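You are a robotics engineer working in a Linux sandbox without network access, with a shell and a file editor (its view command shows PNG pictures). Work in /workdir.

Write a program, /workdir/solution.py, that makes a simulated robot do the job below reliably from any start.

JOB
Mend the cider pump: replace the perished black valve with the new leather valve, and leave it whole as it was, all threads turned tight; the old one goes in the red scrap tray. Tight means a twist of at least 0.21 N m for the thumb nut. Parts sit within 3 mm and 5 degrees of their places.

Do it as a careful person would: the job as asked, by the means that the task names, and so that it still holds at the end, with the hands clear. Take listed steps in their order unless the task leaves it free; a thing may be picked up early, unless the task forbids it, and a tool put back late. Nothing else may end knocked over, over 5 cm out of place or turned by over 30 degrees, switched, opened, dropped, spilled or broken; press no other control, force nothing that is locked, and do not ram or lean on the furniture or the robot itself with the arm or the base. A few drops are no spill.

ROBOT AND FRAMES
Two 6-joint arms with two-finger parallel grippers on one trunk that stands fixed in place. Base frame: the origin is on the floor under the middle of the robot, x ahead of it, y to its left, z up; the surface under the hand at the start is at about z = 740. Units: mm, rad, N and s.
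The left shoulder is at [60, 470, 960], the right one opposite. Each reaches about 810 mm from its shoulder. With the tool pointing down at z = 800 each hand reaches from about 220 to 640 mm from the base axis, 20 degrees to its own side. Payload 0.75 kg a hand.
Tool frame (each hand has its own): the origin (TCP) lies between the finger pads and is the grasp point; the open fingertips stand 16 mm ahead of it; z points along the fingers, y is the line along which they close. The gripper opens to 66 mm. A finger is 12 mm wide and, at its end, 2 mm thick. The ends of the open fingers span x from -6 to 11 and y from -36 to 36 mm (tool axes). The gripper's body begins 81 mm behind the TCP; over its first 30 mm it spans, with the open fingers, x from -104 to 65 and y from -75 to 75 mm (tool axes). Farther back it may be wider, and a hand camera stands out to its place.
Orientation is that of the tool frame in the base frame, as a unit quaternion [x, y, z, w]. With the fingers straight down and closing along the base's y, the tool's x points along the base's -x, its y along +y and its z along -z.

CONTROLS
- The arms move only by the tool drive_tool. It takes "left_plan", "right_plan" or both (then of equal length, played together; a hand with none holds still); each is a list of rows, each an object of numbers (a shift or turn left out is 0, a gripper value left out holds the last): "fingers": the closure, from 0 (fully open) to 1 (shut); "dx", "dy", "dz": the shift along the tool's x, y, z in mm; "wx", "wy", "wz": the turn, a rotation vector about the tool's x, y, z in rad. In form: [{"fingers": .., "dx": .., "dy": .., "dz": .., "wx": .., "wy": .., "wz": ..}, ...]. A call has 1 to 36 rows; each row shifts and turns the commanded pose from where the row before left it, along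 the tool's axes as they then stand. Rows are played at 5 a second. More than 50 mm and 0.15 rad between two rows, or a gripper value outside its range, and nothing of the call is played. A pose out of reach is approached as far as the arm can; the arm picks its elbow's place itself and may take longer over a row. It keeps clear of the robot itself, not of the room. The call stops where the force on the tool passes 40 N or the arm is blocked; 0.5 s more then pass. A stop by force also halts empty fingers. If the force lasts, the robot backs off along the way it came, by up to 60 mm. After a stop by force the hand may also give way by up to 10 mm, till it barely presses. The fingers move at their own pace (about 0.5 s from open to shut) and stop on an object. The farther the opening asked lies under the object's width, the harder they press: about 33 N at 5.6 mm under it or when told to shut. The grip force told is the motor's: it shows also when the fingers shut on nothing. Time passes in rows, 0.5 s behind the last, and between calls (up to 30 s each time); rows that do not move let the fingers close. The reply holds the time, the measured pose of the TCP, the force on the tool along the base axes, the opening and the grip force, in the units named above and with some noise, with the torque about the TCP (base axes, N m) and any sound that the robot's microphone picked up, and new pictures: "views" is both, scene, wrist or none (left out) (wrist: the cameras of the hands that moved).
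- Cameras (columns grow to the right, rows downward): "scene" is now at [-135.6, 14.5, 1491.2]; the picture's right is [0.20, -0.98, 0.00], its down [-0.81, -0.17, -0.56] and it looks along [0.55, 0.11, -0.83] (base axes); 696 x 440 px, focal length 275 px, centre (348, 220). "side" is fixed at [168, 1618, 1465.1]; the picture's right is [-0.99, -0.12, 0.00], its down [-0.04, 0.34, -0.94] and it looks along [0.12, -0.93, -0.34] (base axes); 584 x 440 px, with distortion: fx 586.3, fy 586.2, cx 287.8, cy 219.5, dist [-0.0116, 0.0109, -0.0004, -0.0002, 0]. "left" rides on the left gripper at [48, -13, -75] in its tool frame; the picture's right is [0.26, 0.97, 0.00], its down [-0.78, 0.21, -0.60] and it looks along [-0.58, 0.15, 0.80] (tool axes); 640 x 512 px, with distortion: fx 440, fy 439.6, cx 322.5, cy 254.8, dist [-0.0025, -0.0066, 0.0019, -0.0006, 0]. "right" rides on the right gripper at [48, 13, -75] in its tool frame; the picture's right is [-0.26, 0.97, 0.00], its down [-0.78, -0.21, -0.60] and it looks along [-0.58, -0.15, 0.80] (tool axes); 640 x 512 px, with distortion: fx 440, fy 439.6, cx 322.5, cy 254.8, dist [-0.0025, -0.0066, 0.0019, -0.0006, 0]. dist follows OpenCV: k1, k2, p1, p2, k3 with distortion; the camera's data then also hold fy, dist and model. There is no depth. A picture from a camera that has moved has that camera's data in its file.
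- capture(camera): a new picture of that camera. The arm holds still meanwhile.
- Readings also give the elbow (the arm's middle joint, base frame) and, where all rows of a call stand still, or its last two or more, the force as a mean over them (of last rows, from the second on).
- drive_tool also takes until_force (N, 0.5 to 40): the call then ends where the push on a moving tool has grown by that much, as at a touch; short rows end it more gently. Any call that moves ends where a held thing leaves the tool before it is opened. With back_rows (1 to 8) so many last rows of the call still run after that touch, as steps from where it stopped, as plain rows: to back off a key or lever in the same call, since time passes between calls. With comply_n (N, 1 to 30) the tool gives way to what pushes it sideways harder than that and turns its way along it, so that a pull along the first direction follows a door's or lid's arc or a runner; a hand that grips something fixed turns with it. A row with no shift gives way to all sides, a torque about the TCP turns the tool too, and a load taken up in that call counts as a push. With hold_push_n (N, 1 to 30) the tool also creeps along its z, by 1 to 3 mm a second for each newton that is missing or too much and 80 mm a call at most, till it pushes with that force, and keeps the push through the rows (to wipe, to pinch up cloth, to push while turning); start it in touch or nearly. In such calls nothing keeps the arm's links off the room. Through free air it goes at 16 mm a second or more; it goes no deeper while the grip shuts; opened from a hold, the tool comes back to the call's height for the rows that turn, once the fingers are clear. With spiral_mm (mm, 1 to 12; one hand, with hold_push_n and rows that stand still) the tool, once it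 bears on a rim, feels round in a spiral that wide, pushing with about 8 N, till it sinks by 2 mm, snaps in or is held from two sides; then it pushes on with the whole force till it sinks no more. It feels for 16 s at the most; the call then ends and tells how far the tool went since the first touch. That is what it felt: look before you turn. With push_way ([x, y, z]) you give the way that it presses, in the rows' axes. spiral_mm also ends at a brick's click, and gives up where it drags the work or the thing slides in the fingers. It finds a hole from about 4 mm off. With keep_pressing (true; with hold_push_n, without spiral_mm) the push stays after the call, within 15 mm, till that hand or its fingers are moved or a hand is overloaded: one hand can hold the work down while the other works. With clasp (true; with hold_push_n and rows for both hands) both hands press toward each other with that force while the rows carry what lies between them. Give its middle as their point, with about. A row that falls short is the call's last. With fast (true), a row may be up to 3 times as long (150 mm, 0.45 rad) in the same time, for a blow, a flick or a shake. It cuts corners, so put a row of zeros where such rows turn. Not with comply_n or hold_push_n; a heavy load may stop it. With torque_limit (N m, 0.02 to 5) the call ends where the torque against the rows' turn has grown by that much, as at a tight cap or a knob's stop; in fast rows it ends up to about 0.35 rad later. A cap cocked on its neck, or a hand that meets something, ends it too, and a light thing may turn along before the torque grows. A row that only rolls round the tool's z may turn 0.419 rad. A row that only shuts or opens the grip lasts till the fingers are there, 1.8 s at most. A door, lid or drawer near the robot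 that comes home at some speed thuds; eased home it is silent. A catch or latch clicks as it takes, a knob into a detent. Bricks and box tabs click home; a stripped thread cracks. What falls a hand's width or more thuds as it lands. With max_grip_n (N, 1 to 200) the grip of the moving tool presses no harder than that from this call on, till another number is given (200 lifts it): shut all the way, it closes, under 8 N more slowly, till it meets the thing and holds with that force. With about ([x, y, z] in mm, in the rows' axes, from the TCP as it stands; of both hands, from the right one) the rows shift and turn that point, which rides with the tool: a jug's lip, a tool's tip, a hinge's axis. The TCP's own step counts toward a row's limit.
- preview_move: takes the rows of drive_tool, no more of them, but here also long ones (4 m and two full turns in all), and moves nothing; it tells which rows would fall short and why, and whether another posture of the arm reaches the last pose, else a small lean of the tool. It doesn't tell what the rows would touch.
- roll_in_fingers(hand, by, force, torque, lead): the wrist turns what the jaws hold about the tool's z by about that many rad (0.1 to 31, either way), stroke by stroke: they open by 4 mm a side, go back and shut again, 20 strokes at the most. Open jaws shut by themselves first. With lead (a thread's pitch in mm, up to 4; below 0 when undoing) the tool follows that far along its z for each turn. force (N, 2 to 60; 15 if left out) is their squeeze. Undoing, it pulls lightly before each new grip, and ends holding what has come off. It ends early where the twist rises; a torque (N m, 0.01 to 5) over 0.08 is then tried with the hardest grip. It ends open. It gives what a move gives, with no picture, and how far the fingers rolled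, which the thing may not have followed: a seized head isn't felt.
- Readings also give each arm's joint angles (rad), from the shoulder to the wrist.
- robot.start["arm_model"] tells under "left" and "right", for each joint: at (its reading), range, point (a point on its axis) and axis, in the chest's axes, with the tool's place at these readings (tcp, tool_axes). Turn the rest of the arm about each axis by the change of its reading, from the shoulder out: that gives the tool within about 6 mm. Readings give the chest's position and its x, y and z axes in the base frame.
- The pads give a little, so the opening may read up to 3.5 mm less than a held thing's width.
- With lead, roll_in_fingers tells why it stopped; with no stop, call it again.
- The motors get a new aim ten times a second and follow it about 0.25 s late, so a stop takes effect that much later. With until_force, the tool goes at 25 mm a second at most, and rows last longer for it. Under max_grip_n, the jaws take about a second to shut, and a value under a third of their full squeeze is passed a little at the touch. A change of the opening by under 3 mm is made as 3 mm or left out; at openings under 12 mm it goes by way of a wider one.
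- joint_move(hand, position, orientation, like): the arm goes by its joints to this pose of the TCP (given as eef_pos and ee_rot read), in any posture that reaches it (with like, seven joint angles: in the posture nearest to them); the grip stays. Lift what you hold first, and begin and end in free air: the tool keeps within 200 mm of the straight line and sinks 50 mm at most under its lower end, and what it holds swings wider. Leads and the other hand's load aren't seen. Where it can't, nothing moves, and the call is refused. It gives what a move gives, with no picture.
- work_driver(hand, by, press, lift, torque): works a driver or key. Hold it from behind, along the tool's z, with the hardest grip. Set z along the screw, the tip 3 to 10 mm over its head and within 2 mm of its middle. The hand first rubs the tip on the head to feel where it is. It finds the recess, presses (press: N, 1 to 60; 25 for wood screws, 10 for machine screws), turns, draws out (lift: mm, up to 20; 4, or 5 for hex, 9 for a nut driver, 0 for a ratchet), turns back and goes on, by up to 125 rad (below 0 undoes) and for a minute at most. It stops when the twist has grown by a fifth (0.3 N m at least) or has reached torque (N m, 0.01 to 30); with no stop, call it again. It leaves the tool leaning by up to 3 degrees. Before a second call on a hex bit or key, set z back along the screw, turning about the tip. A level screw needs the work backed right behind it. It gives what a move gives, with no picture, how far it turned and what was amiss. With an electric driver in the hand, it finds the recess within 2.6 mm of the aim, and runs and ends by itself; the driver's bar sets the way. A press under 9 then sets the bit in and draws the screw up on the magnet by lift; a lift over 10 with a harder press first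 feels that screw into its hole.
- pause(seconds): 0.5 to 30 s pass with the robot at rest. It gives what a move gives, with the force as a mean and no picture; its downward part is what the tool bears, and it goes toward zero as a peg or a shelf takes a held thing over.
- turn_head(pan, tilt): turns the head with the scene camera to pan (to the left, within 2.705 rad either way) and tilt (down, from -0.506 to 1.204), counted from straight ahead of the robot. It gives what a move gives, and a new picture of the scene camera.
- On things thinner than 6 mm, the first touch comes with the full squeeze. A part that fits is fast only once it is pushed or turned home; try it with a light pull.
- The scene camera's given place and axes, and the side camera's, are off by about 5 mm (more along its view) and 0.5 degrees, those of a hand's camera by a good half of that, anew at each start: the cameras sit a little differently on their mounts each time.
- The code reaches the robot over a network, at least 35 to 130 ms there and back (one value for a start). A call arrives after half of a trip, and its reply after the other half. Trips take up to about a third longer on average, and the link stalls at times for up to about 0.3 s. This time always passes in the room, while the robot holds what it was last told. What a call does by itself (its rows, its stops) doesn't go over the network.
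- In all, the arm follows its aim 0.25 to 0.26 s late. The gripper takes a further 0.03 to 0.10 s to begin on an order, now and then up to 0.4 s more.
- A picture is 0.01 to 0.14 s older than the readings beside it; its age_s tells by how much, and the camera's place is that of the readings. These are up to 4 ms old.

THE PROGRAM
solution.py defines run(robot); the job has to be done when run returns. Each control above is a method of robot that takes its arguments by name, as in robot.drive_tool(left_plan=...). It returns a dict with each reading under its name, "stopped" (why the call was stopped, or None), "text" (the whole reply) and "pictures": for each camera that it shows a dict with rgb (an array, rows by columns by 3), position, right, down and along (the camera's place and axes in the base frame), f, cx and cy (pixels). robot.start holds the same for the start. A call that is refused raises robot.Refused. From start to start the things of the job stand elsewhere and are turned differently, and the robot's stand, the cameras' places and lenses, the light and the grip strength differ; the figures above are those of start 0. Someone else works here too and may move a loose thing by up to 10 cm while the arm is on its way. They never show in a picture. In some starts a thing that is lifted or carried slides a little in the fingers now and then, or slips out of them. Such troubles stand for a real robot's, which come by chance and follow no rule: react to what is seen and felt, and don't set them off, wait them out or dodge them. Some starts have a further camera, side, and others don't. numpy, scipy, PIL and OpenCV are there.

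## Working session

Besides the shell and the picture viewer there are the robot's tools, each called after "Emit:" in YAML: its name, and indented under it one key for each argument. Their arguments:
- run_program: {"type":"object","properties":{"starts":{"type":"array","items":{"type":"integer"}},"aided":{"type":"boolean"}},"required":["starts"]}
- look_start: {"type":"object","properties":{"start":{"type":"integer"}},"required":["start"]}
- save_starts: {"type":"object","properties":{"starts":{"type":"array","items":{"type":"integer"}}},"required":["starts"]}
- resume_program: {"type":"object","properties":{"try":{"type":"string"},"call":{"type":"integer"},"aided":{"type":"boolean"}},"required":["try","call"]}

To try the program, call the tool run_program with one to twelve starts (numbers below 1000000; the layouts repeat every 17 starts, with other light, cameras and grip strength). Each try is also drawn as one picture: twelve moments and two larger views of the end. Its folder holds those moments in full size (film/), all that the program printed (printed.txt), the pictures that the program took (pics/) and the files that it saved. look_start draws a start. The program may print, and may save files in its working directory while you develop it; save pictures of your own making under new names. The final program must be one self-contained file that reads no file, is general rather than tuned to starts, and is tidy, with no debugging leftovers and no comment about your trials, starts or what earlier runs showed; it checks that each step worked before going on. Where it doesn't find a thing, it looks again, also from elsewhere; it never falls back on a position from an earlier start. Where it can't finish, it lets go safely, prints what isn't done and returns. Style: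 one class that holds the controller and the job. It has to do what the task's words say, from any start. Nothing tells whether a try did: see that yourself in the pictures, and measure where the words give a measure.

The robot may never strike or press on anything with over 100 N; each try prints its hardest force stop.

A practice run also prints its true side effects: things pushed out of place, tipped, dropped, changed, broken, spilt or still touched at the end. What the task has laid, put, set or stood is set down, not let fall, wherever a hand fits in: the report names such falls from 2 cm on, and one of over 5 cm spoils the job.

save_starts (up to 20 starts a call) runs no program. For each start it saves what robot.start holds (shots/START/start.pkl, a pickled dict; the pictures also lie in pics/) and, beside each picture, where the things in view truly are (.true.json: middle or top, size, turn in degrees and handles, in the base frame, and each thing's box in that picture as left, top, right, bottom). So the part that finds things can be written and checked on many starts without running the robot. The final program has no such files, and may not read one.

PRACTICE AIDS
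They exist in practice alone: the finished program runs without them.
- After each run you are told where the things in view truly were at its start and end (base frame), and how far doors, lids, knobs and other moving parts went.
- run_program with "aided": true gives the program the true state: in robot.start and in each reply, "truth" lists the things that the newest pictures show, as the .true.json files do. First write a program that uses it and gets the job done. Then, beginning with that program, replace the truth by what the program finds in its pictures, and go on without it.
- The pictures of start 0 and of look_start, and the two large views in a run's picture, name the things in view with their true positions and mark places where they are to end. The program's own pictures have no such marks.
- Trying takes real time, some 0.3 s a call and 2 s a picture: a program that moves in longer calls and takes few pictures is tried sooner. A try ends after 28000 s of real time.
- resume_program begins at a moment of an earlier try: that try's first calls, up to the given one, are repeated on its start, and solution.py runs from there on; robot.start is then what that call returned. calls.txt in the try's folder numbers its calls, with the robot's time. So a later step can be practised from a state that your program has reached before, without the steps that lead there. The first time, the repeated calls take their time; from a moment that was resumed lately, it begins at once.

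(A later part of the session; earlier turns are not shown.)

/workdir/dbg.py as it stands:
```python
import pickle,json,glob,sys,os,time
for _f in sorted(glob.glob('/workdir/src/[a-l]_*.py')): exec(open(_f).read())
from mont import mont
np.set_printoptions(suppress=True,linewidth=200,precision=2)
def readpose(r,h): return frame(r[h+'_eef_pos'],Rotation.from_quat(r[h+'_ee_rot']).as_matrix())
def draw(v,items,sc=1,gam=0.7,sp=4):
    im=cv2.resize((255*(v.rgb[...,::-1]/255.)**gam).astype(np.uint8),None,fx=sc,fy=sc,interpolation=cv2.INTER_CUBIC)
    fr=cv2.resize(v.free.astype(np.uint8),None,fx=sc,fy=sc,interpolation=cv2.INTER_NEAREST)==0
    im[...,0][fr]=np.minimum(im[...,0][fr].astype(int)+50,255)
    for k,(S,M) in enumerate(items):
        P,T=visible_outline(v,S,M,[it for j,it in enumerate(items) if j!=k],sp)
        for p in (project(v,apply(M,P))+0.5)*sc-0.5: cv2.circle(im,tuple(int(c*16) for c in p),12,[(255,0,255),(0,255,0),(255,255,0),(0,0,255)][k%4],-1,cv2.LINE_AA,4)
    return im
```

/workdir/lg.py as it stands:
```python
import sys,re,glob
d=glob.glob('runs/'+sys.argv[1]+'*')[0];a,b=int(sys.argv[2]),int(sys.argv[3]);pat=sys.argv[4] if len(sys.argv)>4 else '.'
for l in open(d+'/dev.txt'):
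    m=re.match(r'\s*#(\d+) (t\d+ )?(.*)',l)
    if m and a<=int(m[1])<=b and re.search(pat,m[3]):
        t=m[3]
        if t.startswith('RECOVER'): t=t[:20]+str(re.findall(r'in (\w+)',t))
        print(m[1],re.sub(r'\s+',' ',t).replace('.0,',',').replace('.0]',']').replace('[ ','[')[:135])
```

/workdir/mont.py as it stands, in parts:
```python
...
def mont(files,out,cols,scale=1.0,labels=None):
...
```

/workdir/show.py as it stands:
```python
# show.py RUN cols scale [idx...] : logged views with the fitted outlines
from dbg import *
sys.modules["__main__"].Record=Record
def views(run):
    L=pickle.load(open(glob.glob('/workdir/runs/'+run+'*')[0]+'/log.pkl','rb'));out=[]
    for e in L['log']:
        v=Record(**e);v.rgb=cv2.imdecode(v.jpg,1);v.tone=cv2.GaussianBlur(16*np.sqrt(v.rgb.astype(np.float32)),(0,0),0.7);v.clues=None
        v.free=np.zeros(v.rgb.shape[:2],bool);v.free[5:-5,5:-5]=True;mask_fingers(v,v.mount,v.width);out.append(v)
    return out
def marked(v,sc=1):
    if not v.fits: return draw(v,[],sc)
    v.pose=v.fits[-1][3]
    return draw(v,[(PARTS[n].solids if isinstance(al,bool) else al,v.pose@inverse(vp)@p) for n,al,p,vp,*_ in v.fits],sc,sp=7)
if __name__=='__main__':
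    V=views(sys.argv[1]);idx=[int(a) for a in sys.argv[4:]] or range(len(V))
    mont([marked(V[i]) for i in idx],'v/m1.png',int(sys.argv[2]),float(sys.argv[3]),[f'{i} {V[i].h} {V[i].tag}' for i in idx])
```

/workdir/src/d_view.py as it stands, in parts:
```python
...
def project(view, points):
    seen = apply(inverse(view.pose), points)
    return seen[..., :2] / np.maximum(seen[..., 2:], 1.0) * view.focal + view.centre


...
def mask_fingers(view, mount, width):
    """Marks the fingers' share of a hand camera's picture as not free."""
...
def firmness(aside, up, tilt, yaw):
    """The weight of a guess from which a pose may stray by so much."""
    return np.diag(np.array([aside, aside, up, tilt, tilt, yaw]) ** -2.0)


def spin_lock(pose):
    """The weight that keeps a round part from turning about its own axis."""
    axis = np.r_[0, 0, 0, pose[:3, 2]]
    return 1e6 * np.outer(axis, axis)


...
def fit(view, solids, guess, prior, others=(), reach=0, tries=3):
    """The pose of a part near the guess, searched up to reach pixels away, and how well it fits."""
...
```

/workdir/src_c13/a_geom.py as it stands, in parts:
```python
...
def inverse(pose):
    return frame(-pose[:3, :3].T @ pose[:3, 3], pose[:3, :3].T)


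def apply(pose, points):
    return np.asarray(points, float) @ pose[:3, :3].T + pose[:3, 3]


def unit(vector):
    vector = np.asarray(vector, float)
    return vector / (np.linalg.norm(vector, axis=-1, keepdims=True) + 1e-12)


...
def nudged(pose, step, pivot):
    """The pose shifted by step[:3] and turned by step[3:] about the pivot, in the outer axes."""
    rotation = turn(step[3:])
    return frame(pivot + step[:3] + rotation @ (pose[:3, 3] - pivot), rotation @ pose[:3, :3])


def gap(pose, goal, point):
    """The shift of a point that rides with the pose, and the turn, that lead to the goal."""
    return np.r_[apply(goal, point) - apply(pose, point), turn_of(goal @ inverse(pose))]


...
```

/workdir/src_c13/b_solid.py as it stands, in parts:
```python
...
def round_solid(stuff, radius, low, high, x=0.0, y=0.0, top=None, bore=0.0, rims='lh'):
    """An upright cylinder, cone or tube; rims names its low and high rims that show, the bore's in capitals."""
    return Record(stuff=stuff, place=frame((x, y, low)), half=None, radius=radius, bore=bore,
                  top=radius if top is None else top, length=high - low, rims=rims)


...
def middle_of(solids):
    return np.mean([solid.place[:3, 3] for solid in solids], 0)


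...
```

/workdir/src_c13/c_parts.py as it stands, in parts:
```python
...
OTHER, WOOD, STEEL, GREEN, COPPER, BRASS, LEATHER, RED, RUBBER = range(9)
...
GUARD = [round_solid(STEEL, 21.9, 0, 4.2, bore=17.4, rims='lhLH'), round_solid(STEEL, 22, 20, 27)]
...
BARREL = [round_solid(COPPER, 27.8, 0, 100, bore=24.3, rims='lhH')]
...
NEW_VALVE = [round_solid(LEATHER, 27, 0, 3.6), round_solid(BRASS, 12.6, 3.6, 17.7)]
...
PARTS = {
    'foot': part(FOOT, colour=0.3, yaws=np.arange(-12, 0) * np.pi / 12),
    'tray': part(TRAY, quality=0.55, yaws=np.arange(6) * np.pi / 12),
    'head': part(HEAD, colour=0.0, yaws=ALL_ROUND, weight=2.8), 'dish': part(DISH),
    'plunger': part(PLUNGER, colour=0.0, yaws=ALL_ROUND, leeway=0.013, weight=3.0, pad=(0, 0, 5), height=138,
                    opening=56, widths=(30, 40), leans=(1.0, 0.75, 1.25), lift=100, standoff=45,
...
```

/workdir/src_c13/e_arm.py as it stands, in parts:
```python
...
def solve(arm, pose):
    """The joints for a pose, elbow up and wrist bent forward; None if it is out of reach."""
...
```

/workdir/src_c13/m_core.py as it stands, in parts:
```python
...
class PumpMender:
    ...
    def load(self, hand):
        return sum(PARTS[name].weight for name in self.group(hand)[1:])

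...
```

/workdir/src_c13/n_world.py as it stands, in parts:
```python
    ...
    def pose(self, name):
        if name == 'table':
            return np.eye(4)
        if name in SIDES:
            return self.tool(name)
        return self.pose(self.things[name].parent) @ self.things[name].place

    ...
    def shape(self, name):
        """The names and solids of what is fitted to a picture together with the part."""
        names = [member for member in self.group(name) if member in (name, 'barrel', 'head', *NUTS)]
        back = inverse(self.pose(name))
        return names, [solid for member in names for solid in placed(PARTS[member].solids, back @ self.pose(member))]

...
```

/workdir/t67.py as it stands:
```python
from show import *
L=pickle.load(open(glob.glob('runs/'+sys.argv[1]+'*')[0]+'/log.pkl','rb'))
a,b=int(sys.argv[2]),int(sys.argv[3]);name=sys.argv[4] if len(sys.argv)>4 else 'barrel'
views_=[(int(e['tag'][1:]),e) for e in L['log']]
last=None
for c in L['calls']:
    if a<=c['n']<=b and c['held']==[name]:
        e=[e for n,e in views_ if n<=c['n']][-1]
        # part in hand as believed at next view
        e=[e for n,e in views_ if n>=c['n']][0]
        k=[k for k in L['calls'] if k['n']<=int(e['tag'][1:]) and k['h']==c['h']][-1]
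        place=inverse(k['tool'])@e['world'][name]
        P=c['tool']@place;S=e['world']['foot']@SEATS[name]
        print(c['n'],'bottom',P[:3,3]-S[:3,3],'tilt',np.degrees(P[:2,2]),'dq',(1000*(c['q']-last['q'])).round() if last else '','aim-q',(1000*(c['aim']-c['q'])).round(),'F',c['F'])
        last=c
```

```bash
cd /workdir && cat > t68.py <<'E'
from show import *
import gc
out=[]
for d in sorted(glob.glob('runs/04[24]_*')):
    L=pickle.load(open(d+'/log.pkl','rb'))['log'];i=0
    def insp(e):
        if len(e['fits'])<2 or e['fits'][0][0]!='foot': return None
        n=e['fits'][-1][0];p=e['parents'].get(n)
        return n if p in('left','right') and p!=e['h'] else None
    while i<len(L)-1:
        a,b=L[i],L[i+1]
        if insp(a) and insp(a)==insp(b) and int(b['tag'][1:])-int(a['tag'][1:])<=4 and np.linalg.norm(a['tool']-b['tool'])>15:
            out.append((d[5:],i,a,b));i+=2
        else: i+=1
    del L;gc.collect()
pickle.dump(out,open('pairs.pkl','wb'))
from collections import Counter
print(Counter((o[2]['fits'][-1][0],o[2]['fits'][-1][4],o[3]['fits'][-1][4]) for o in out))
print([(o[0],o[1],o[2]['fits'][-1][0]) for o in out if not(o[2]['fits'][-1][4] and o[3]['fits'][-1][4])])
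E
python3 t68.py; for n in "7 valve" "8 guard" "10 plunger"; do set -- $n; echo $2; for r in runs/04[24]*; do awk "/STEP $1 /{f=1} /STEP $(($1+1)) /{f=0} f" $r/dev.txt | grep -E "slide to (1|-2|50) " | sed -E 's/.*slide to (-?[0-9]+) x[0-9]+: (-?[0-9.]+) .*/\2/' | tr '\n' ' '; echo -n "| "; done; echo; done
```

```text
Counter({('barrel', True, True): 52, ('plunger', True, True): 32, ('guard', True, True): 21, ('new valve', True, True): 17, ('barrel', True, False): 12, ('new valve', False, True): 3, ('new valve', True, False): 2, ('new valve', False, False): 1})
[('042_start15', 67, 'new valve'), ('042_start18', 114, 'new valve'), ('042_start2', 62, 'new valve'), ('042_start22', 62, 'new valve'), ('042_start25', 77, 'new valve'), ('044_start201', 64, 'new valve'), ('044_start210', 83, 'barrel'), ('044_start210', 86, 'barrel'), ('044_start210', 88, 'barrel'), ('044_start210', 92, 'barrel'), ('044_start210', 94, 'barrel'), ('044_start210', 98, 'barrel'), ('044_start210', 131, 'barrel'), ('044_start210', 151, 'barrel'), ('044_start210', 153, 'barrel'), ('044_start210', 156, 'barrel'), ('044_start210', 159, 'barrel'), ('044_start210', 161, 'barrel')]
valve
0.6 | 1.7 | 0.1 | -0.9 | 1.6 | 1.0 | 1.6 | 1.0 | 0.8 | 0.9 | 1.6 | | 0.5 | 1.6 | 1.7 | 0.0 | | 1.6 | 0.8 | 1.0 | 0.7 | 1.7 | 0.8 | -0.3 | 
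guard
0.1 | 1.0 | 1.3 | 0.1 | 0.6 | 1.5 | 1.3 | 1.2 | -0.1 | 0.8 | -0.3 | | 1.2 | 2.0 | 0.6 | 1.0 | | -0.3 | -1.1 | 1.1 | -0.0 | 0.4 | 0.0 | 1.0 | 
plunger
46.2 -0.9 | 50.6 0.3 | 46.6 -0.2 | 50.5 1.8 50.8 4.9 49.7 1.7 | 50.9 0.8 | 49.6 0.5 49.4 0.5 | 50.4 0.1 | 51.0 1.5 50.2 0.4 49.9 0.2 | 50.0 0.4 | 47.2 6.0 | 49.5 0.6 49.7 -0.1 49.4 0.4 | | 50.7 0.9 | 49.0 1.1 48.9 0.4 | 50.4 0.9 | 48.5 0.3 | | 48.6 1.3 | 50.3 0.8 | 49.5 1.5 49.8 0.9 | 50.2 0.2 50.4 0.3 | 49.8 1.4 | 48.7 1.1 | 50.7 -0.1 | 
```

```bash
cd /workdir && cat > t69.py <<'E'
from show import *
TRUE={'plunger':'pump plunger','foot':'cider pump foot','barrel':'copper barrel','head':'pump head','guard':'valve guard','new valve':'new leather valve'}
def mk(e):
    v=Record(**e);v.rgb=cv2.imdecode(v.jpg,1);v.tone=cv2.GaussianBlur(16*np.sqrt(v.rgb.astype(np.float32)),(0,0),0.7);v.clues=None
    v.free=np.zeros(v.rgb.shape[:2],bool);v.free[5:-5,5:-5]=True;mask_fingers(v,v.mount,v.width);v.pose=v.fits[-1][3];v.F=v.pose@inverse(v.fits[0][3])@v.fits[0][2];return v
def others(v,name):
    G=v.F@inverse(v.world['foot'])
    return [(PARTS[k].solids,(G if k=='foot' or v.parents[k]=='foot' else np.eye(4))@v.world[k]) for k in v.world if k not in(name,'dish',*(['head'] if name=='plunger' else []))]+[(t.solids,p) for t,p in v.hiding]
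if __name__=='__main__':
  res={}
  for run,i,a,b in pickle.load(open('pairs.pkl','rb')):
    if not(run.startswith('042') or '210' in run): continue
    a,b=mk(a),mk(b);name,solids=a.fits[-1][:2];m=middle_of(solids)
    g=a.world[name];loose=firmness(3,3,.025,.08);lock=spin_lock(g)*(len(PARTS[name].yaws)==1);Q=PARTS[name].quality
    r0=fit(a,solids,g,loose+lock,others(a,name),24)
    if r0.quality<Q: continue
    V={}
    r=fit(b,solids,r0.pose,r0.weight,others(b,name),24);V['old']=(r.pose if r.quality>=Q else r0.pose,r.quality)
    r=fit(b,solids,r0.pose,r0.weight/9,others(b,name),24);V['soft']=(r.pose if r.quality>=Q else r0.pose,r.quality)
    rest=r0.weight*8/9;V['soft+']=(nudged(r.pose,np.linalg.solve(r.weight+rest,rest@gap(r.pose,r0.pose,m)),apply(r.pose,m)) if r.quality>=Q else r0.pose,r.quality)
    r=fit(b,solids,r0.pose,loose+lock,others(b,name),24)
    V['loose+']=(nudged(r.pose,np.linalg.solve(r.weight+r0.weight,r0.weight@gap(r.pose,r0.pose,m)),apply(r.pose,m)) if r.quality>=Q else r0.pose,r.quality)
    if b.truth:
        T={o['name']:o for o in b.truth if 'centre' in o}
        o=T.get(TRUE[name])
        if not o: continue
        for k,(P,q) in V.items():
            e=apply(P,(0,0,o['size'][2]/2))-b.F[:3,3]-(np.array(o['centre'])-np.r_[T[TRUE['foot']]['centre'][:2],740])
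            res.setdefault((name,k),[]).append(np.r_[e,q>=Q])
    elif name=='barrel': print(i,' '.join('%s %s q%.2f'%(k,np.round((inverse(b.F)@P)[:3,3],1),q) for k,(P,q) in V.items()))
  for k,e in res.items(): e=np.array(e);print(k,len(e),'rms',np.sqrt((e[:,:3]**2).mean(0)),'mean z',e[:,2].mean().round(2),'max xy',np.hypot(*e.T[:2]).max().round(1),'ok',e[:,3].sum())
E
OMP_NUM_THREADS=1 python3 t69.py
```

```text
Traceback (most recent call last):
  File "/workdir/t69.py", line 15, in <module>
    r0=fit(a,solids,g,loose+lock,others(a,name),24)
  File "<string>", line 276, in fit
  File "<string>", line 261, in likely_shifts
  File "<string>", line 214, in probes
  File "<string>", line 136, in visible_outline
  File "<string>", line 93, in outline
KeyError: 'b'
```

```bash
cd /workdir && sed -i "s/name,solids=a.fits\[-1\]\[:2\];/name=a.fits[-1][0];solids=PARTS[name].solids+(placed(HEAD,HEAD_ON_PISTON) if name=='plunger' else []);/" t69.py && OMP_NUM_THREADS=1 python3 t69.py
```

```text
83 old [ 1.6  0.9 85.7] q0.69 soft [ 2.6  1.1 85.9] q0.80 soft+ [ 2.1  0.9 85.9] q0.80 loose+ [ 2.1  0.9 85.9] q0.87
86 old [ 2.3 -2.8 70.3] q0.68 soft [ 2.3 -3.  69.9] q0.75 soft+ [ 2.2 -2.8 70.1] q0.75 loose+ [ 2.3 -2.9 70.1] q0.78
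88 old [-4.7  0.4 63.1] q0.35 soft [-4.6 -0.1 65.1] q0.63 soft+ [-4.3 -0.5 64.5] q0.63 loose+ [-3.9 -0.6 65.1] q0.78
90 old [-2.9 -2.2 68.6] q0.57 soft [-3.4 -1.5 69. ] q0.76 soft+ [-2.9 -2.  69. ] q0.76 loose+ [-2.8 -2.3 69. ] q0.85
92 old [-5.3  3.2 64.7] q0.34 soft [-5.3  3.2 64.7] q0.60 soft+ [-5.3  3.2 64.7] q0.60 loose+ [-4.5  2.  66.9] q0.73
94 old [-4.6  1.1 71.9] q0.61 soft [-6.   1.4 71. ] q0.70 soft+ [-5.9  1.3 71.3] q0.70 loose+ [-5.7  1.2 70.5] q0.81
96 old [-7.2  1.3 64.6] q0.65 soft [-7.2  1.6 64.9] q0.89 soft+ [-7.1  1.4 64.7] q0.89 loose+ [-7.1  1.4 64.8] q0.85
98 old [-1.5  2.2 67.6] q0.54 soft [-5.3  3.9 67.2] q0.73 soft+ [-4.5  3.4 67. ] q0.73 loose+ [-4.8  3.3 67.6] q0.85
119 old [ 0.4 -2.3 85.9] q0.60 soft [-0.  -2.5 85.8] q0.64 soft+ [ 0.4 -2.3 86. ] q0.64 loose+ [ 0.2 -2.3 85.6] q0.85
121 old [-1.4  1.7 83.8] q0.56 soft [-1.7 -1.  86.7] q0.75 soft+ [-1.8 -0.9 86.3] q0.75 loose+ [-1.5 -1.3 86.8] q0.85
123 old [-1.9  0.7 90.3] q0.54 soft [-2.6  1.3 91.1] q0.87 soft+ [-1.9  0.9 90.8] q0.87 loose+ [-1.9  0.6 90.7] q0.96
125 old [-2.8 -0.  87.6] q0.32 soft [-2.6  0.6 89.8] q0.63 soft+ [-2.7  0.4 89.2] q0.63 loose+ [-2.2  0.1 89.9] q0.76
127 old [-1.9  0.2 87.9] q0.59 soft [-1.5  0.6 88.8] q0.84 soft+ [-0.9  0.3 88.6] q0.84 loose+ [-1.   0.3 88.4] q0.85
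129 old [-4.3  2.  86.8] q0.51 soft [-4.2  1.1 88.7] q0.68 soft+ [-4.2  0.9 88.5] q0.68 loose+ [-4.2  0.8 88.9] q0.79
131 old [-3.6 -1.1 86.8] q0.40 soft [-1.1 -1.8 88. ] q0.72 soft+ [-1.  -2.  87.8] q0.72 loose+ [-1.  -1.9 88.1] q0.93
133 old [-5.   4.5 87.5] q0.46 soft [-5.3  3.4 90.1] q0.63 soft+ [-5.2  3.1 89.7] q0.63 loose+ [-5.6  3.1 90. ] q0.69
143 old [-2.   0.7 84.2] q0.53 soft [-2.5  0.6 84.1] q0.64 soft+ [-2.1  0.7 84.3] q0.64 loose+ [-2.4  0.7 84. ] q0.84
145 old [-3.6  2.9 85.7] q0.35 soft [-3.9  1.4 89.4] q0.73 soft+ [-3.8  1.3 88.8] q0.73 loose+ [-3.7  1.1 89.4] q0.78
147 old [-3.3  1.3 88.8] q0.55 soft [-2.9  1.5 89.6] q0.72 soft+ [-2.3  1.2 89.3] q0.72 loose+ [-2.4  1.3 89.6] q0.85
149 old [-4.1  0.8 87.8] q0.64 soft [-3.7  0.9 88.5] q0.79 soft+ [-3.9  0.8 88.3] q0.79 loose+ [-3.8  0.7 88.5] q0.80
151 old [-6.7  2.9 89.7] q0.54 soft [-6.7  3.2 90.7] q0.76 soft+ [-6.2  3.  90.5] q0.76 loose+ [-6.4  2.8 90.1] q0.83
153 old [-6.6  3.1 87.3] q0.24 soft [-6.6  3.1 87.3] q0.33 soft+ [-6.6  3.1 87.3] q0.33 loose+ [-5.5  0.6 90.3] q0.74
156 old [-5.4 -1.3 93.4] q0.47 soft [-5.4 -1.3 93.4] q0.51 soft+ [-5.4 -1.3 93.4] q0.51 loose+ [-4.  -1.  93.9] q0.80
159 old [-5.7  4.4 67.1] q0.40 soft [-5.7  4.4 67.1] q0.61 soft+ [-5.7  4.4 67.1] q0.61 loose+ [-5.3  3.1 69.3] q0.69
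161 old [-3.9  1.4 72.2] q0.50 soft [-4.6  1.7 72.7] q0.78 soft+ [-4.1  1.5 72.7] q0.78 loose+ [-4.   1.4 72.2] q0.73
163 old [-4.1 -1.  67.3] q0.72 soft [-4.  -0.7 67.5] q0.89 soft+ [-4.  -0.9 67.4] q0.89 loose+ [-4.  -0.9 67.4] q0.87
('new valve', 'old') 11 rms [0.43 0.59 0.44] mean z 0.1 max xy 1.1 ok 11.0
('new valve', 'soft') 11 rms [0.45 0.53 0.59] mean z 0.05 max xy 1.0 ok 11.0
('new valve', 'soft+') 11 rms [0.43 0.57 0.46] mean z 0.1 max xy 1.1 ok 11.0
('new valve', 'loose+') 11 rms [0.43 0.59 0.45] mean z 0.08 max xy 1.1 ok 11.0
('guard', 'old') 10 rms [0.55 1.19 0.91] mean z -0.61 max xy 1.9 ok 10.0
('guard', 'soft') 10 rms [0.56 0.97 1.03] mean z -0.76 max xy 1.8 ok 10.0
('guard', 'soft+') 10 rms [0.55 1.12 0.98] mean z -0.75 max xy 1.8 ok 10.0
('guard', 'loose+') 10 rms [0.56 1.1  0.96] mean z -0.67 max xy 1.7 ok 10.0
('barrel', 'old') 27 rms [0.9  0.88 2.06] mean z -1.24 max xy 2.6 ok 17.0
('barrel', 'soft') 27 rms [0.63 0.69 1.15] mean z -0.65 max xy 1.8 ok 27.0
('barrel', 'soft+') 27 rms [0.74 0.73 1.49] mean z -0.84 max xy 2.2 ok 27.0
('barrel', 'loose+') 27 rms [0.66 0.82 1.22] mean z -0.78 max xy 2.3 ok 27.0
('plunger', 'old') 18 rms [0.43 0.63 0.75] mean z -0.21 max xy 1.8 ok 18.0
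('plunger', 'soft') 18 rms [0.44 0.58 0.67] mean z -0.26 max xy 1.5 ok 18.0
('plunger', 'soft+') 18 rms [0.43 0.61 0.72] mean z -0.23 max xy 1.7 ok 18.0
('plunger', 'loose+') 18 rms [0.43 0.6  0.67] mean z -0.22 max xy 1.7 ok 18.0
```

```bash
cd /workdir && grep -n "BARREL =" -A2 src_c11/c_parts.py src_c12/c_parts.py; grep -n "every = " -A3 src_c11/b_solid.py; cat > t70.py <<'E'
from t69 import *
res={}
for run,i,a,b in pickle.load(open('pairs.pkl','rb')):
    if a['fits'][-1][0]!='barrel' or not b['truth']: continue
    a,b=mk(a),mk(b);name='barrel';g=a.world[name];loose=firmness(3,3,.025,.08)+spin_lock(g)
    T={o['name']:o for o in b.truth if 'centre' in o};o=T['copper barrel'];true=np.array(o['centre'])-np.r_[T[TRUE['foot']]['centre'][:2],740]
    for key,solids in dict(lhH=BARREL,lh=[round_solid(COPPER,27.8,0,100,bore=24.3,rims='lh')],l=[round_solid(COPPER,27.8,0,100,bore=24.3,rims='l')],
        lH=[round_solid(COPPER,27.8,0,100,bore=24.3,rims='lH')],r28=[round_solid(COPPER,28,0,100,bore=24.3,rims='lhH')],r276=[round_solid(COPPER,27.6,0,100,bore=24.3,rims='lhH')],h99=[round_solid(COPPER,27.8,0,99.4,bore=24.3,rims='lhH')]).items():
        r0=fit(a,solids,g,loose,others(a,name),24);r=fit(b,solids,r0.pose,r0.weight/9,others(b,name),24)
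        e=lambda P,F:apply(P,(0,0,50))-F[:3,3]-true
        res.setdefault(key,[]).append(np.r_[e(r.pose,b.F),e(r0.pose,a.F)@unit(r0.pose[:3,3]-a.pose[:3,3]),r0.quality,r.quality])
for k,e in res.items(): e=np.array(e);print(k,len(e),'rms',np.sqrt((e[:,:4]**2).mean(0)),'mean',e.mean(0),'max xy',np.hypot(*e.T[:2]).max().round(1))
E
OMP_NUM_THREADS=1 python3 t70.py
```

```text
src_c11/c_parts.py:25:BARREL = [round_solid(COPPER, 27.8, 0, 100, bore=24.3, rims='lhb')]
src_c11/c_parts.py-26-PLUNGER = [round_solid(OTHER, 19.8, 0, 13, top=23.3, rims='l'), round_solid(OTHER, 23.3, 13, 20.5, rims='h'),
src_c11/c_parts.py-27-           round_solid(STEEL, 5.8, 20.5, 113, rims=''), round_solid(WOOD, 11.9, 113, 125, rims='l'),
--
src_c12/c_parts.py:25:BARREL = [round_solid(COPPER, 27.8, 0, 100, bore=24.3, rims='lhb')]
src_c12/c_parts.py-26-PLUNGER = [round_solid(OTHER, 19.8, 0, 13, top=23.3, rims='l'), round_solid(OTHER, 23.3, 13, 20.5, rims='h'),
src_c12/c_parts.py-27-           round_solid(STEEL, 5.8, 20.5, 113, rims=''), round_solid(WOOD, 11.9, 113, 125, rims='l'),
lhH 27 rms [0.63 0.69 1.15 1.82] mean [-0.35 -0.11 -0.65  1.21  0.89  0.84] max xy 1.8
lh 27 rms [0.64 0.8  1.24 1.57] mean [-0.38 -0.15 -0.64  0.94  0.92  0.85] max xy 1.9
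l 27 rms [0.66 0.77 0.95 1.32] mean [-0.38 -0.31 -0.3  -0.12  0.95  0.95] max xy 2.1
lH 27 rms [0.66 0.73 1.21 1.69] mean [-0.37 -0.19 -0.76  0.77  0.94  0.9 ] max xy 1.9
r28 27 rms [0.61 0.8  1.19 2.4 ] mean [-0.29 -0.01 -0.68  2.09  0.89  0.83] max xy 2.4
r276 27 rms [0.68 0.74 1.19 1.49] mean [-0.44 -0.24 -0.68  0.42  0.88  0.83] max xy 1.7
h99 27 rms [0.64 0.78 0.95 1.31] mean [-0.4  -0.18 -0.36  0.62  0.89  0.85] max xy 2.2
```

```bash
cd /workdir && cat > t71.py <<'E'
from t69 import *
for run,i,a,b in pickle.load(open('pairs.pkl','rb')):
    if a['fits'][-1][0]!='barrel': continue
    out=[]
    for v in (mk(a),mk(b)):
        G=v.F@inverse(v.world['foot']);g=G@v.world['guard'];v.world=dict(v.world,barrel=v.fits[-1][2])
        if v.fits[-1][2][2,3]<740+78: break
        r=fit(v,GUARD,g,firmness(3,1,.005,.1),others(v,'guard'),27)
        T={o['name']:o for o in v.truth or [] if 'centre' in o}
        tr=np.array(T['valve guard']['centre'][:2])-T[TRUE['foot']]['centre'][:2] if 'valve guard' in T else ''
        out.append('q%.2f n%d %s was %s true %s'%(r.quality,r.count,np.round(r.pose[:2,3]-v.F[:2,3],1),np.round(g[:2,3]-v.F[:2,3],1),tr))
    if out: print(run,i,' | '.join(out))
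E
OMP_NUM_THREADS=1 python3 t71.py
```

```text
042_start10 82 q0.73 n87 [0.3 2.2] was [-0.3  2.3] true [-1.  1.] | q0.79 n140 [-1.5  1.1] was [-0.3  2.3] true [-1.  1.]
042_start11 82 q0.89 n128 [ 1.5 -1.1] was [ 1.1 -0.2] true [1. 0.] | q0.89 n111 [-0.2 -0.8] was [ 1.1 -0.2] true [1. 0.]
042_start15 87 q0.84 n133 [-1.  -0.5] was [-0.6  0. ] true [-1.  1.] | q0.84 n109 [-2.7  0.9] was [-0.6  0. ] true [-1.  1.]
042_start15 112 q0.82 n121 [ 4.1 -2.4] was [-0.6  0. ] true [ 4. -1.] | q0.78 n113 [ 2.  -2.1] was [-0.6  0. ] true [ 4. -1.]
042_start18 134 q0.80 n119 [-0.6 -0.7] was [-0.6  0.3] true [0. 0.]
042_start2 82 q0.74 n132 [0.1 0.8] was [-0.3  1.5] true [0. 1.] | q0.79 n111 [-1.4  0.6] was [-0.3  1.5] true [0. 1.]
042_start20 91 q0.87 n111 [-0.4  0.3] was [-0.3  1.4] true [-1.  1.] | q0.77 n112 [-0.4  1.1] was [-0.3  1.4] true [-1.  1.]
042_start22 86 q0.81 n116 [ 2.4 -1. ] was [2.6 0.2] true [ 2. -1.] | q0.85 n117 [ 1.1 -1.1] was [2.6 0.2] true [ 2. -1.]
042_start24 83 q0.79 n123 [-0.5 -2.6] was [-0.6 -2.5] true [ 0. -2.] | q0.83 n108 [-1.6 -2.2] was [-0.6 -2.5] true [ 0. -2.]
042_start25 97 q0.84 n94 [-0.8 -3.8] was [ 0.3 -1.9] true [ 0. -3.] | q0.87 n85 [-0.  -3.1] was [ 0.3 -1.9] true [ 0. -3.]
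042_start26 88 q0.89 n117 [ 0.2 -0.8] was [-0.1 -0.3] true [0. 1.] | q0.86 n124 [-1.1  0.3] was [-0.1 -0.3] true [0. 1.]
042_start30 82 q0.83 n139 [-1.1  0.4] was [-0.6  0. ] true [-1.  0.] | q0.83 n137 [-0.3  0.4] was [-0.6  0. ] true [-1.  0.]
044_start200 82 q0.88 n97 [-1.1  1.7] was [0.2 1.9] true  | q0.83 n131 [0.2 1.9] was [0.2 1.9] true 
044_start201 96 q0.70 n80 [-1.6 -1.9] was [-0.4  0.2] true  | q0.78 n103 [-0.8 -0.9] was [-0.4  0.2] true 
044_start202 96 q0.82 n132 [-1.5  0.3] was [-1.4  0.2] true  | q0.73 n105 [-2.5  0.6] was [-1.4  0.2] true 
044_start203 81 q0.88 n134 [-1.2  1.7] was [-0.2  0.6] true  | q0.81 n95 [-0.2  1.9] was [-0.2  0.6] true 
044_start205 137 q0.91 n146 [-0.5  0.4] was [0.1 1.7] true  | q0.90 n99 [0.1 0. ] was [0.1 1.7] true 
044_start206 82 q0.79 n125 [ 2.6 -1.8] was [ 2.1 -1.2] true  | q0.78 n117 [ 0.6 -1.7] was [ 2.1 -1.2] true 
044_start207 87 q0.82 n110 [1.5 1.7] was [1.3 1.6] true  | q0.81 n101 [-0.   0.7] was [1.3 1.6] true 
044_start208 82 q0.87 n110 [ 0.7 -1.7] was [ 0.8 -0. ] true  | q0.82 n122 [ 0.  -1.1] was [ 0.8 -0. ] true 
044_start209 85 q0.87 n120 [-1.4 -1.7] was [-0.3 -0.2] true  | q0.89 n118 [-0.2 -1.3] was [-0.3 -0.2] true 
044_start210 83 q0.70 n125 [-0.7 -2. ] was [-0.1 -0.9] true  | q0.83 n126 [-0.  -1.1] was [-0.1 -0.9] true 
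044_start210 119 q0.77 n100 [2.1 4.8] was [-0.1 -0.9] true  | q0.86 n107 [-0.2  5.1] was [-0.1 -0.9] true 
044_start210 121 q0.84 n113 [-0.4  5.2] was [-0.1 -0.9] true  | q0.69 n99 [2.  4.8] was [-0.1 -0.9] true 
044_start210 123 q0.83 n116 [1.8 4.7] was [-0.1 -0.9] true  | q0.81 n119 [-0.1  4.4] was [-0.1 -0.9] true 
044_start210 125 q0.78 n116 [-0.1  4.4] was [-0.1 -0.9] true  | q0.78 n105 [2.4 4.7] was [-0.1 -0.9] true 
044_start210 127 q0.81 n116 [2.2 4.5] was [-0.1 -0.9] true  | q0.72 n120 [0.  4.1] was [-0.1 -0.9] true 
044_start210 129 q0.80 n115 [-0.   4.8] was [-0.1 -0.9] true  | q0.80 n139 [1.6 3.9] was [-0.1 -0.9] true 
044_start210 131 q0.83 n130 [1.9 4. ] was [-0.1 -0.9] true  | q0.88 n108 [0.3 5.2] was [-0.1 -0.9] true 
044_start210 133 q0.82 n112 [0.7 5. ] was [-0.1 -0.9] true  | q0.79 n138 [1.7 3.6] was [-0.1 -0.9] true 
044_start210 143 q0.77 n107 [2.7 4.5] was [-0.1 -0.9] true  | q0.74 n113 [0.2 4.2] was [-0.1 -0.9] true 
044_start210 145 q0.88 n114 [-0.5  4.7] was [-0.1 -0.9] true  | q0.70 n113 [2.  4.6] was [-0.1 -0.9] true 
044_start210 147 q0.77 n110 [1.5 4.7] was [-0.1 -0.9] true  | q0.87 n113 [-0.6  5.2] was [-0.1 -0.9] true 
044_start210 149 q0.83 n117 [-0.3  5.2] was [-0.1 -0.9] true  | q0.76 n116 [1.9 4.2] was [-0.1 -0.9] true 
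044_start210 151 q0.80 n121 [1.2 4.8] was [-0.1 -0.9] true  | q0.75 n135 [0.1 4.7] was [-0.1 -0.9] true 
044_start210 153 q0.50 n136 [-1.3  5.4] was [-0.1 -0.9] true  | q0.85 n114 [1.2 4.9] was [-0.1 -0.9] true 
044_start210 156 q0.76 n120 [0.9 5.4] was [-0.1 -0.9] true  | q0.73 n134 [-0.5  5.2] was [-0.1 -0.9] true 
044_start211 83 q0.79 n128 [-1.  -3.5] was [-0.4 -3.3] true  | q0.75 n109 [-1.7 -2.7] was [-0.4 -3.3] true 
```

```bash
cd /workdir && for r in 044_start211 042_start22 042_start24 044_start206 042_start10; do echo $r; awk '/STEP 8 /{f=1} /STEP 9 /{f=0} f' runs/$r/dev.txt | awk '/gate/{g=1} g' | grep -v "foot ok" | sed -E 's/ +/ /g' | cut -c1-150; done; python3 t67.py 044_start211 495 515 guard | cut -c1-180
```

```text
044_start211
 #477 t781 gate guard (18, 8, 1, 'foot')
 #478 t783 slide to 20 x1: 20.1 aside [-0.5 0. 1.5] [-0.4 -2.4] F [-1.4, 1.7, 1.4]
 #484 t789 settle x6 [ 0.5 -0.2 1. ] [ 0.3 -0.3 1.3]
 #488 t793 slide to 1 x4: 1.0 aside [ 0.3 -0.4 1.9] [-0.2 -0.1] F [-0.1, 0.9, 2.5]
 #489 t793 v75 guard ok q0.84 c1.00 n121 d [-0.7 -0.2 -0.7] tilt 0.8 
 #489 t793 rise 0.6
 #489 t793 release guard tilt 0.00
 #493 t797 v76 guard ok q0.81 c1.00 n154 d [-0.6 -3.2 -0.2] tilt 0.0 
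Done: put back the valve guard
042_start22
 #503 t809 gate guard (18, 8, 1, 'foot')
 #504 t811 slide to 20 x1: 18.0 aside [1.1 0.8 1.1] [-0.1 1.9] F [3.3, 9.8, -5.9]
 #506 t813 settle x2 [-0. 0.5 0.1] [0.1 0.5 1.7]
 #509 t816 slide to 1 x3: 1.3 aside [0.6 0.9 0.8] [-0.1 0.1] F [0.1, -1.4, 1.8]
 #510 t816 v78 guard ok q0.77 c1.00 n145 d [ 0.1 0. -0.7] tilt 1.3 err [-0. -0.8 -0.9] true [374.0, 69.0, 801.0] yaw -61 tilt 1
 #510 t816 rise 1.1
 #514 t820 v79 guard ok q0.86 c1.00 n154 d [ 2.5 0.3 -0.1] tilt 0.0 err [0.6 1.2 0.4] true [376.0, 67.0, 799.0] yaw -60 tilt 0
Done: put back the valve guard
042_start24
 #477 t737 gate guard (18, 8, 1, 'foot')
 #478 t739 slide to 20 x1: 19.2 aside [ 0.3 -0.3 1. ] [ 0.2 -1.4] F [-1.0, 1.9, 3.1]
 #482 t743 settle x4 [ 0.4 0.4 -1. ] [ 0.6 -0.1 1.4]
 #485 t746 slide to 1 x3: 1.2 aside [ 0.6 -0.2 0.9] [-0.2 -1.5] F [-0.7, 2.4, 2.7]
 #486 t746 v75 guard ok q0.90 c1.00 n115 d [-0.1 0.1 -0.2] tilt 0.7 err [-0.7 0.7 -1.5] true [376.0, 73.0, 802.0] yaw -128 tilt 1
 #486 t746 rise 1.3
 #490 t750 v76 guard ok q0.87 c1.00 n150 d [-0.9 -3.9 -0.5] tilt 0.0 err [-0.6 -0.5 0. ] true [375.0, 70.0, 799.0] yaw -128 tilt 0
Done: put back the valve guard
044_start206
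 #471 t776 gate guard (18, 8, 1, 'foot')
 #472 t778 slide to 20 x1: 18.8 aside [0.5 0.4 0.2] [-0.5 1.2] F [-1.4, -1.9, 0.8]
 #473 t779 settle x1 [-0.3 -0.2 0.9] [0.1 0.2 0.1]
 #477 t783 slide to 1 x4: -1.1 aside [0.3 0.7 0.4] [-0.7 1.1] F [-2.2, -8.3, 5.1]
 #478 t783 v74 guard ok q0.88 c1.00 n65 d [ 0.4 0.1 -0.3] tilt 1.1 
 #478 t783 rise -1.0
 #478 t783 release guard tilt 0.00
 #482 t788 v75 guard ok q0.89 c1.00 n121 d [ 1.5 -0.2 -0.2] tilt 0.0 
Done: put back the valve guard
042_start10
 #472 t761 gate guard (18, 8, 1, 'foot')
 #473 t763 slide to 20 x1: 16.1 aside [-0.6 -0.6 -0.8] [0.1 1.4] F [-2.0, -4.0, 0.8]
 #479 t769 settle x6 [-0.2 0.2 0.6] [-1. -0.6 -0.7]
 #482 t772 slide to 1 x3: 0.1 aside [-0.9 -1. -0.9] [ 0.6 -0.3] F [-1.6, -2.5, 1.5]
 #483 t772 v74 guard ok q0.82 c1.00 n111 d [-0.1 0.2 -0.2] tilt 1.6 err [-0.5 -0.7 -1.7] true [359.0, -33.0, 801.0] yaw -89 tilt 1
 #483 t772 rise 0.4
 #487 t776 v75 guard ok q0.90 c1.00 n148 d [ 0.4 2.1 -0.1] tilt 0.1 err [0.7 1.3 0.4] true [358.0, -33.0, 799.0] yaw -89 tilt 0
Done: put back the valve guard
```

```bash
cd /workdir && cat > t72.py <<'E'
from show import *
L=pickle.load(open(glob.glob('runs/'+sys.argv[1]+'*')[0]+'/log.pkl','rb'))
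a,b=int(sys.argv[2]),int(sys.argv[3]);first=None
for c in L['calls']:
    if a<=c['n']<=b:
        if first is None: first=c;print('tool axes y',c['tool'][:3,1],'z',c['tool'][:3,2])
        if c['h']==first['h']: print(c['n'],'tcp',c['tool'][:3,3]-first['tool'][:3,3],'in tool',(inverse(first['tool'])@c['tool'])[:3,3],'w',c['w'],'F',c['F'],'rows',c['rows'])
E
python3 t72.py 044_start211 488 492; python3 t72.py 042_start22 509 513;python3 t72.py 042_start24 485 489; python3 t72.py 042_start10 482 486; python3 t72.py 044_start206 477 481
```

```text
tool axes y [ 0.47  0.88 -0.01] z [ 0.69 -0.37 -0.62]
488 tcp [0. 0. 0.] in tool [0. 0. 0.] w 43.5 F [-0.1  0.9  2.5] rows 2
490 tcp [-0.5   0.48 -0.94] in tool [1.15 0.2  0.06] w 43.5 F [-0.5 -0.3 -2.9] rows 1
491 tcp [-0.14 -0.04 -0.51] in tool [ 0.47 -0.1   0.23] w 57.5 F [ 0.3 -1.3 -1.3] rows 1
492 tcp [-24.18  13.51  25.47] in tool [ -2.78   0.35 -37.53] w 57.5 F [ 3.  -6.6 -3.8] rows 5
tool axes y [-0.57  0.82  0.03] z [ 0.55  0.41 -0.73]
509 tcp [0. 0. 0.] in tool [0. 0. 0.] w 43.3 F [ 0.1 -1.4  1.8] rows 2
511 tcp [ 0.38 -0.59 -0.2 ] in tool [ 0.14 -0.71  0.12] w 43.3 F [ 0.2  1.7 -1.9] rows 1
512 tcp [0.35 0.11 0.11] in tool [-0.34 -0.11  0.15] w 58.5 F [ 1.3  0.2 -0.9] rows 1
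513 tcp [-20.76 -14.16  29.16] in tool [ -1.49   1.1  -38.45] w 58.5 F [ 3.6  9.  -4.8] rows 5
tool axes y [ 0.46  0.89 -0.02] z [ 0.69 -0.37 -0.62]
485 tcp [0. 0. 0.] in tool [0. 0. 0.] w 43.6 F [-0.7  2.4  2.7] rows 2
487 tcp [ 0.02  0.13 -0.25] in tool [0.22 0.13 0.12] w 43.6 F [-1.2  1.6 -1. ] rows 1
488 tcp [ 0.05  0.13 -0.13] in tool [0.11 0.14 0.07] w 57.6 F [-0.5  0.7 -1.9] rows 1
489 tcp [-24.22  14.15  22.89] in tool [ -0.68   1.09 -36.18] w 57.6 F [ 3.3 -4.3 -5.1] rows 5
tool axes y [-0.04  1.    0.01] z [ 0.67  0.03 -0.74]
482 tcp [0. 0. 0.] in tool [0. 0. 0.] w 43.6 F [-1.6 -2.5  1.5] rows 2
484 tcp [-0.44 -0.16 -0.41] in tool [ 0.6  -0.15  0.  ] w 43.6 F [-1.2 -5.1 -2.2] rows 1
485 tcp [0.14 0.09 0.33] in tool [-0.33  0.08 -0.15] w 57.6 F [-1.2 -2.5  0.3] rows 1
486 tcp [-24.61   0.12  27.99] in tool [ -0.68   1.19 -37.24] w 57.6 F [ 2.8  6.7 -4.3] rows 5
tool axes y [0.03 1.   0.01] z [ 0.79 -0.02 -0.61]
477 tcp [0. 0. 0.] in tool [0. 0. 0.] w 43.7 F [-2.2 -8.3  5.1] rows 2
479 tcp [ 0.33 -1.16  0.23] in tool [-0.42 -1.15  0.14] w 43.7 F [-2.4 -6.9 -0.7] rows 1
480 tcp [0.32 0.32 2.36] in tool [-2.05  0.36 -1.2 ] w 57.7 F [-1.7 -6.   0.6] rows 1
481 tcp [-29.66   1.1   24.5 ] in tool [ -1.07   0.44 -38.46] w 57.7 F [ 3.6  9.4 -4.3] rows 5
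```

```bash
cd /workdir && for n in "8 guard" "7 new.valve"; do set -- $n; for r in runs/04[24]*; do awk "/STEP $1 /{f=1} /STEP $(($1+1)) /{f=0} f" $r/dev.txt | awk '/gate/{g=1} g' | grep -E "slide to 1 |$2 ok" | tail -3 | sed -E 's/.*slide to 1 x[0-9]+: (-?[0-9.]+) aside \[[^]]*\] (\[[^]]*\]).*/h \1 \2/; s/.* d (\[[^]]*\]).*/d \1/; s/ +/ /g' | tr '\n' ' '; echo; done | grep . | sort -k2 -n; echo; done
```

```text
h -1.1 [-0.7 1.1] d [ 0.4 0.1 -0.3] d [ 1.5 -0.2 -0.2] 
h -0.3 [ 0.1 -0.6] d [ 0.3 0.1 -0.4] d [0.1 1.1 0.1] 
h -0.3 [1.1 1.2] d [ 0.2 -0. 0.1] d [0.5 1.1 0. ] 
h -0.1 [0.6 3.2] d [ 0. 0.2 -0.9] d [0.9 1.2 0.1] 
h -0.0 [0.1 1. ] d [ 0.4 -0.1 -0.9] d [ 0.9 1. -0.1] 
h 0.0 [0.6 0.8] d [-0.2 0.3 0.3] d [ 0.4 -0.2 0.1] 
h 0.1 [ 0.3 -0. ] d [-0.5 0. -0.3] d [-0.3 0.4 0. ] 
h 0.1 [ 0.6 -0.3] d [-0.1 0.2 -0.2] d [ 0.4 2.1 -0.1] 
h 0.4 [0.7 0.8] d [-0. -0.1 -1.1] d [ 0.4 0.6 -0.2] 
h 0.6 [ 0.1 -1.9] d [-0.1 -0.1 0.2] d [-0.1 -0.4 -0. ] 
h 0.6 [ 0.4 -0.5] d [-0.2 0. -0.4] d [-1. -0.3 -0.2] 
h 0.8 [ 0.3 -0.8] d [ 0.2 -0. -1.2] d [ 0.2 -1.1 0. ] 
h 1.0 [-0.1 -0.6] d [ 0. -0.3 0.8] d [-0.3 0.2 -0.1] 
h 1.0 [-0.2 -0.1] d [-0.7 -0.2 -0.7] d [-0.6 -3.2 -0.2] 
h 1.0 [-0.2 0.2] d [ 0.3 -0.1 0.6] d [ 1. -0.1 0.2] 
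h 1.1 [ 0.3 -0.1] d [-0.3 -0.2 0. ] d [ 1.5 1.5 -0.2] 
h 1.2 [ 0.6 -1.4] d [0.3 0.2 0.2] d [0.8 0.4 0.1] 
h 1.2 [-0.2 -1.5] d [-0.1 0.1 -0.2] d [-0.9 -3.9 -0.5] 
h 1.3 [ 0.8 -0.9] d [-0.1 0.2 -0.7] d [ 0.2 -0.8 -0. ] 
h 1.3 [-0.1 0.1] d [ 0.1 0. -0.7] d [ 2.5 0.3 -0.1] 
h 1.5 [0.3 0.4] d [-0.6 0.2 0.1] d [-0.3 1.8 -0.2] 
h 2.0 [0.3 1.5] d [-0.2 0.1 -1.5] d [ 0. 1.5 -0.1] 

h -0.9 [-0.4 -0.4] d [-0.1 -2. -0.2] 
h -0.3 [-0.6 0.9] d [-0. -0.2 0.7] d [ 0. -0.5 0.1] 
h 0.0 [ 0.4 -0.9] d [0.1 0. 0.3] d [ 0.4 -0.2 0.1] 
h 0.1 [-0.6 0.3] d [0.2 0. 4. ] d [ 0.7 -0.6 0.1] 
h 0.5 [ 0.4 -0.7] d [ 0.1 -0.3 0.3] d [0.5 0.1 0.4] 
h 0.6 [ 1. -0.3] d [ 0.4 -0.2 0.4] d [0.3 0.4 0.1] 
h 0.7 [ 0.2 -0.9] d [ 0.3 0.1 -0.1] d [ 0.1 -0.3 0.1] 
h 0.8 [-0.5 -0.8] d [ 0.3 0.1 -0.5] d [0.6 0.2 0. ] 
h 0.8 [-0.9 0.6] d [-0. 0.7 0.2] 
h 0.8 [0. 1.5] d [0.5 0.2 0.9] d [0.1 0.3 0.2] 
h 0.9 [ 0.5 -0.2] d [ 0.3 0.1 -0. ] d [ 0.7 -0.7 0.1] 
h 1.0 [ 0.3 -0.2] d [0.2 0. 0.1] 
h 1.0 [ 2. -0.1] d [0.1 0.1 0.1] d [-0. -0.7 -0. ] 
h 1.0 [-0. 0.4] d [-0.1 0.1 -0.2] d [ 0.1 -0.4 0.1] 
h 1.6 [ 0.8 -0.8] d [-0.3 0. 0.3] d [ 0.5 -0.6 -0.1] 
h 1.6 [-0. -0.1] d [-0.2 -0.1 0.8] d [-0.2 -0.6 0.2] 
h 1.6 [-0.2 -0.8] d [0.2 0.7 0.2] 
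h 1.6 [-0.8 0.1] d [ 0.1 -0.2 0.3] d [-0.4 -0.9 0.3] 
h 1.6 [1.2 1.2] d [-0.1 0.1 0.5] d [-1. 0.7 0.1] 
h 1.7 [ 0.6 -0.4] d [ 0.3 -0.1 0.6] d [-0.6 -0.6 0.1] 
h 1.7 [ 1.1 -0.1] d [ 0. -0. 0.3] d [-0.1 0.2 -0. ] 
h 1.7 [-0.5 -0.7] d [ 0.1 -0. -0.7] d [-0.3 -0.1 0.1] 
```

```bash
cd /workdir && python3 lg.py 044_start201 440 462 | cut -c1-120; cat > t73.py <<'E'
from t69 import *
ims=[];lab=[]
for run,i,a,b in pickle.load(open('pairs.pkl','rb')):
    if a['fits'][-1][0]!='new valve': continue
    for k,e in enumerate((a,b)):
        f=e['fits'][-1]
        if not f[4]:
            v=mk(e);sc=4;c=project(v,f[2][:3,3]);im=draw(v,[(NEW_VALVE,f[2])],sc,sp=5);sz=120
            x0,y0=[int(np.clip(c[j]-sz/2,0,v.rgb.shape[1-j]-sz)*sc) for j in(0,1)];ims.append(im[y0:y0+sz*sc,x0:x0+sz*sc][::-1,::-1].copy());lab.append('%s %d q%.2f c%.2f n%d'%(run[4:],i+k,*f[5:]))
mont(ims,'v/m1.png',4,1.0,lab)
E
python3 t73.py
```

```text
440 settle x0 [-0.3 0.6 -0.9] [0.1 0. -0. ]
441 v61 new valve ok q0.88 c0.28 n243 d [-0.2 -0.3 -0.1] tilt 0.9 
444 settle x2 [-0.4 0.8 -1. ] [0.3 -0.3 0.2]
446 clamp left new valve 24.5 32.9
448 slide to 22 x2: 21.7 aside [0.3 0.5 -0.3] [-0.7 0.8] F [4.4, -3.1, -5.2]
449 v62 new valve ok q0.86 c0.11 n242 d [-0.3 -0.2 -0.1] tilt 0.4 
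451 went left [401.9 73.4 839.3] off [0.4 1.2 1. ] 8s
452 v63 new valve ok q0.85 c0.16 n242 d [-0.1 -0. 0.1] tilt 0.6 
453 went right [318.2 -125.5 960.5] off [-0.8 -0.2 -0.1] 5s
454 v64 foot ok q0.75 c0.76 n478 d [-0.9 -1.4 2. ] tilt 0.5 
454 v64 new valve BAD q0.83 c0.08 n58 d [0.4 0.5 -1. ] tilt 0.6 
455 went right [487.2 -83.1 933.5] off [0.6 0.7 0.7] 4s
456 v65 foot ok q0.81 c0.61 n428 d [-9.6 -0.5 -8.6] tilt 2.1 
456 v65 new valve BAD q0.84 c0.09 n58 d [-4.1 0.5 1.1] tilt 0.6 
456 RECOVER new valve ['['bring', 'inspect']
458 went right [300. -380. 1060.] off [-0.9 -0. 0.5] 6s
459 went left [285. -114.7 797.2] off [-1.3 0.7 -0. ] 5s
460 v66 new valve ok q0.82 c0.13 n243 d [-0. 0.1 -0.1] tilt 0.8 
461 settle x0 [0.2 -0. -1.4] [-0.1 -0.5 0.1]
```

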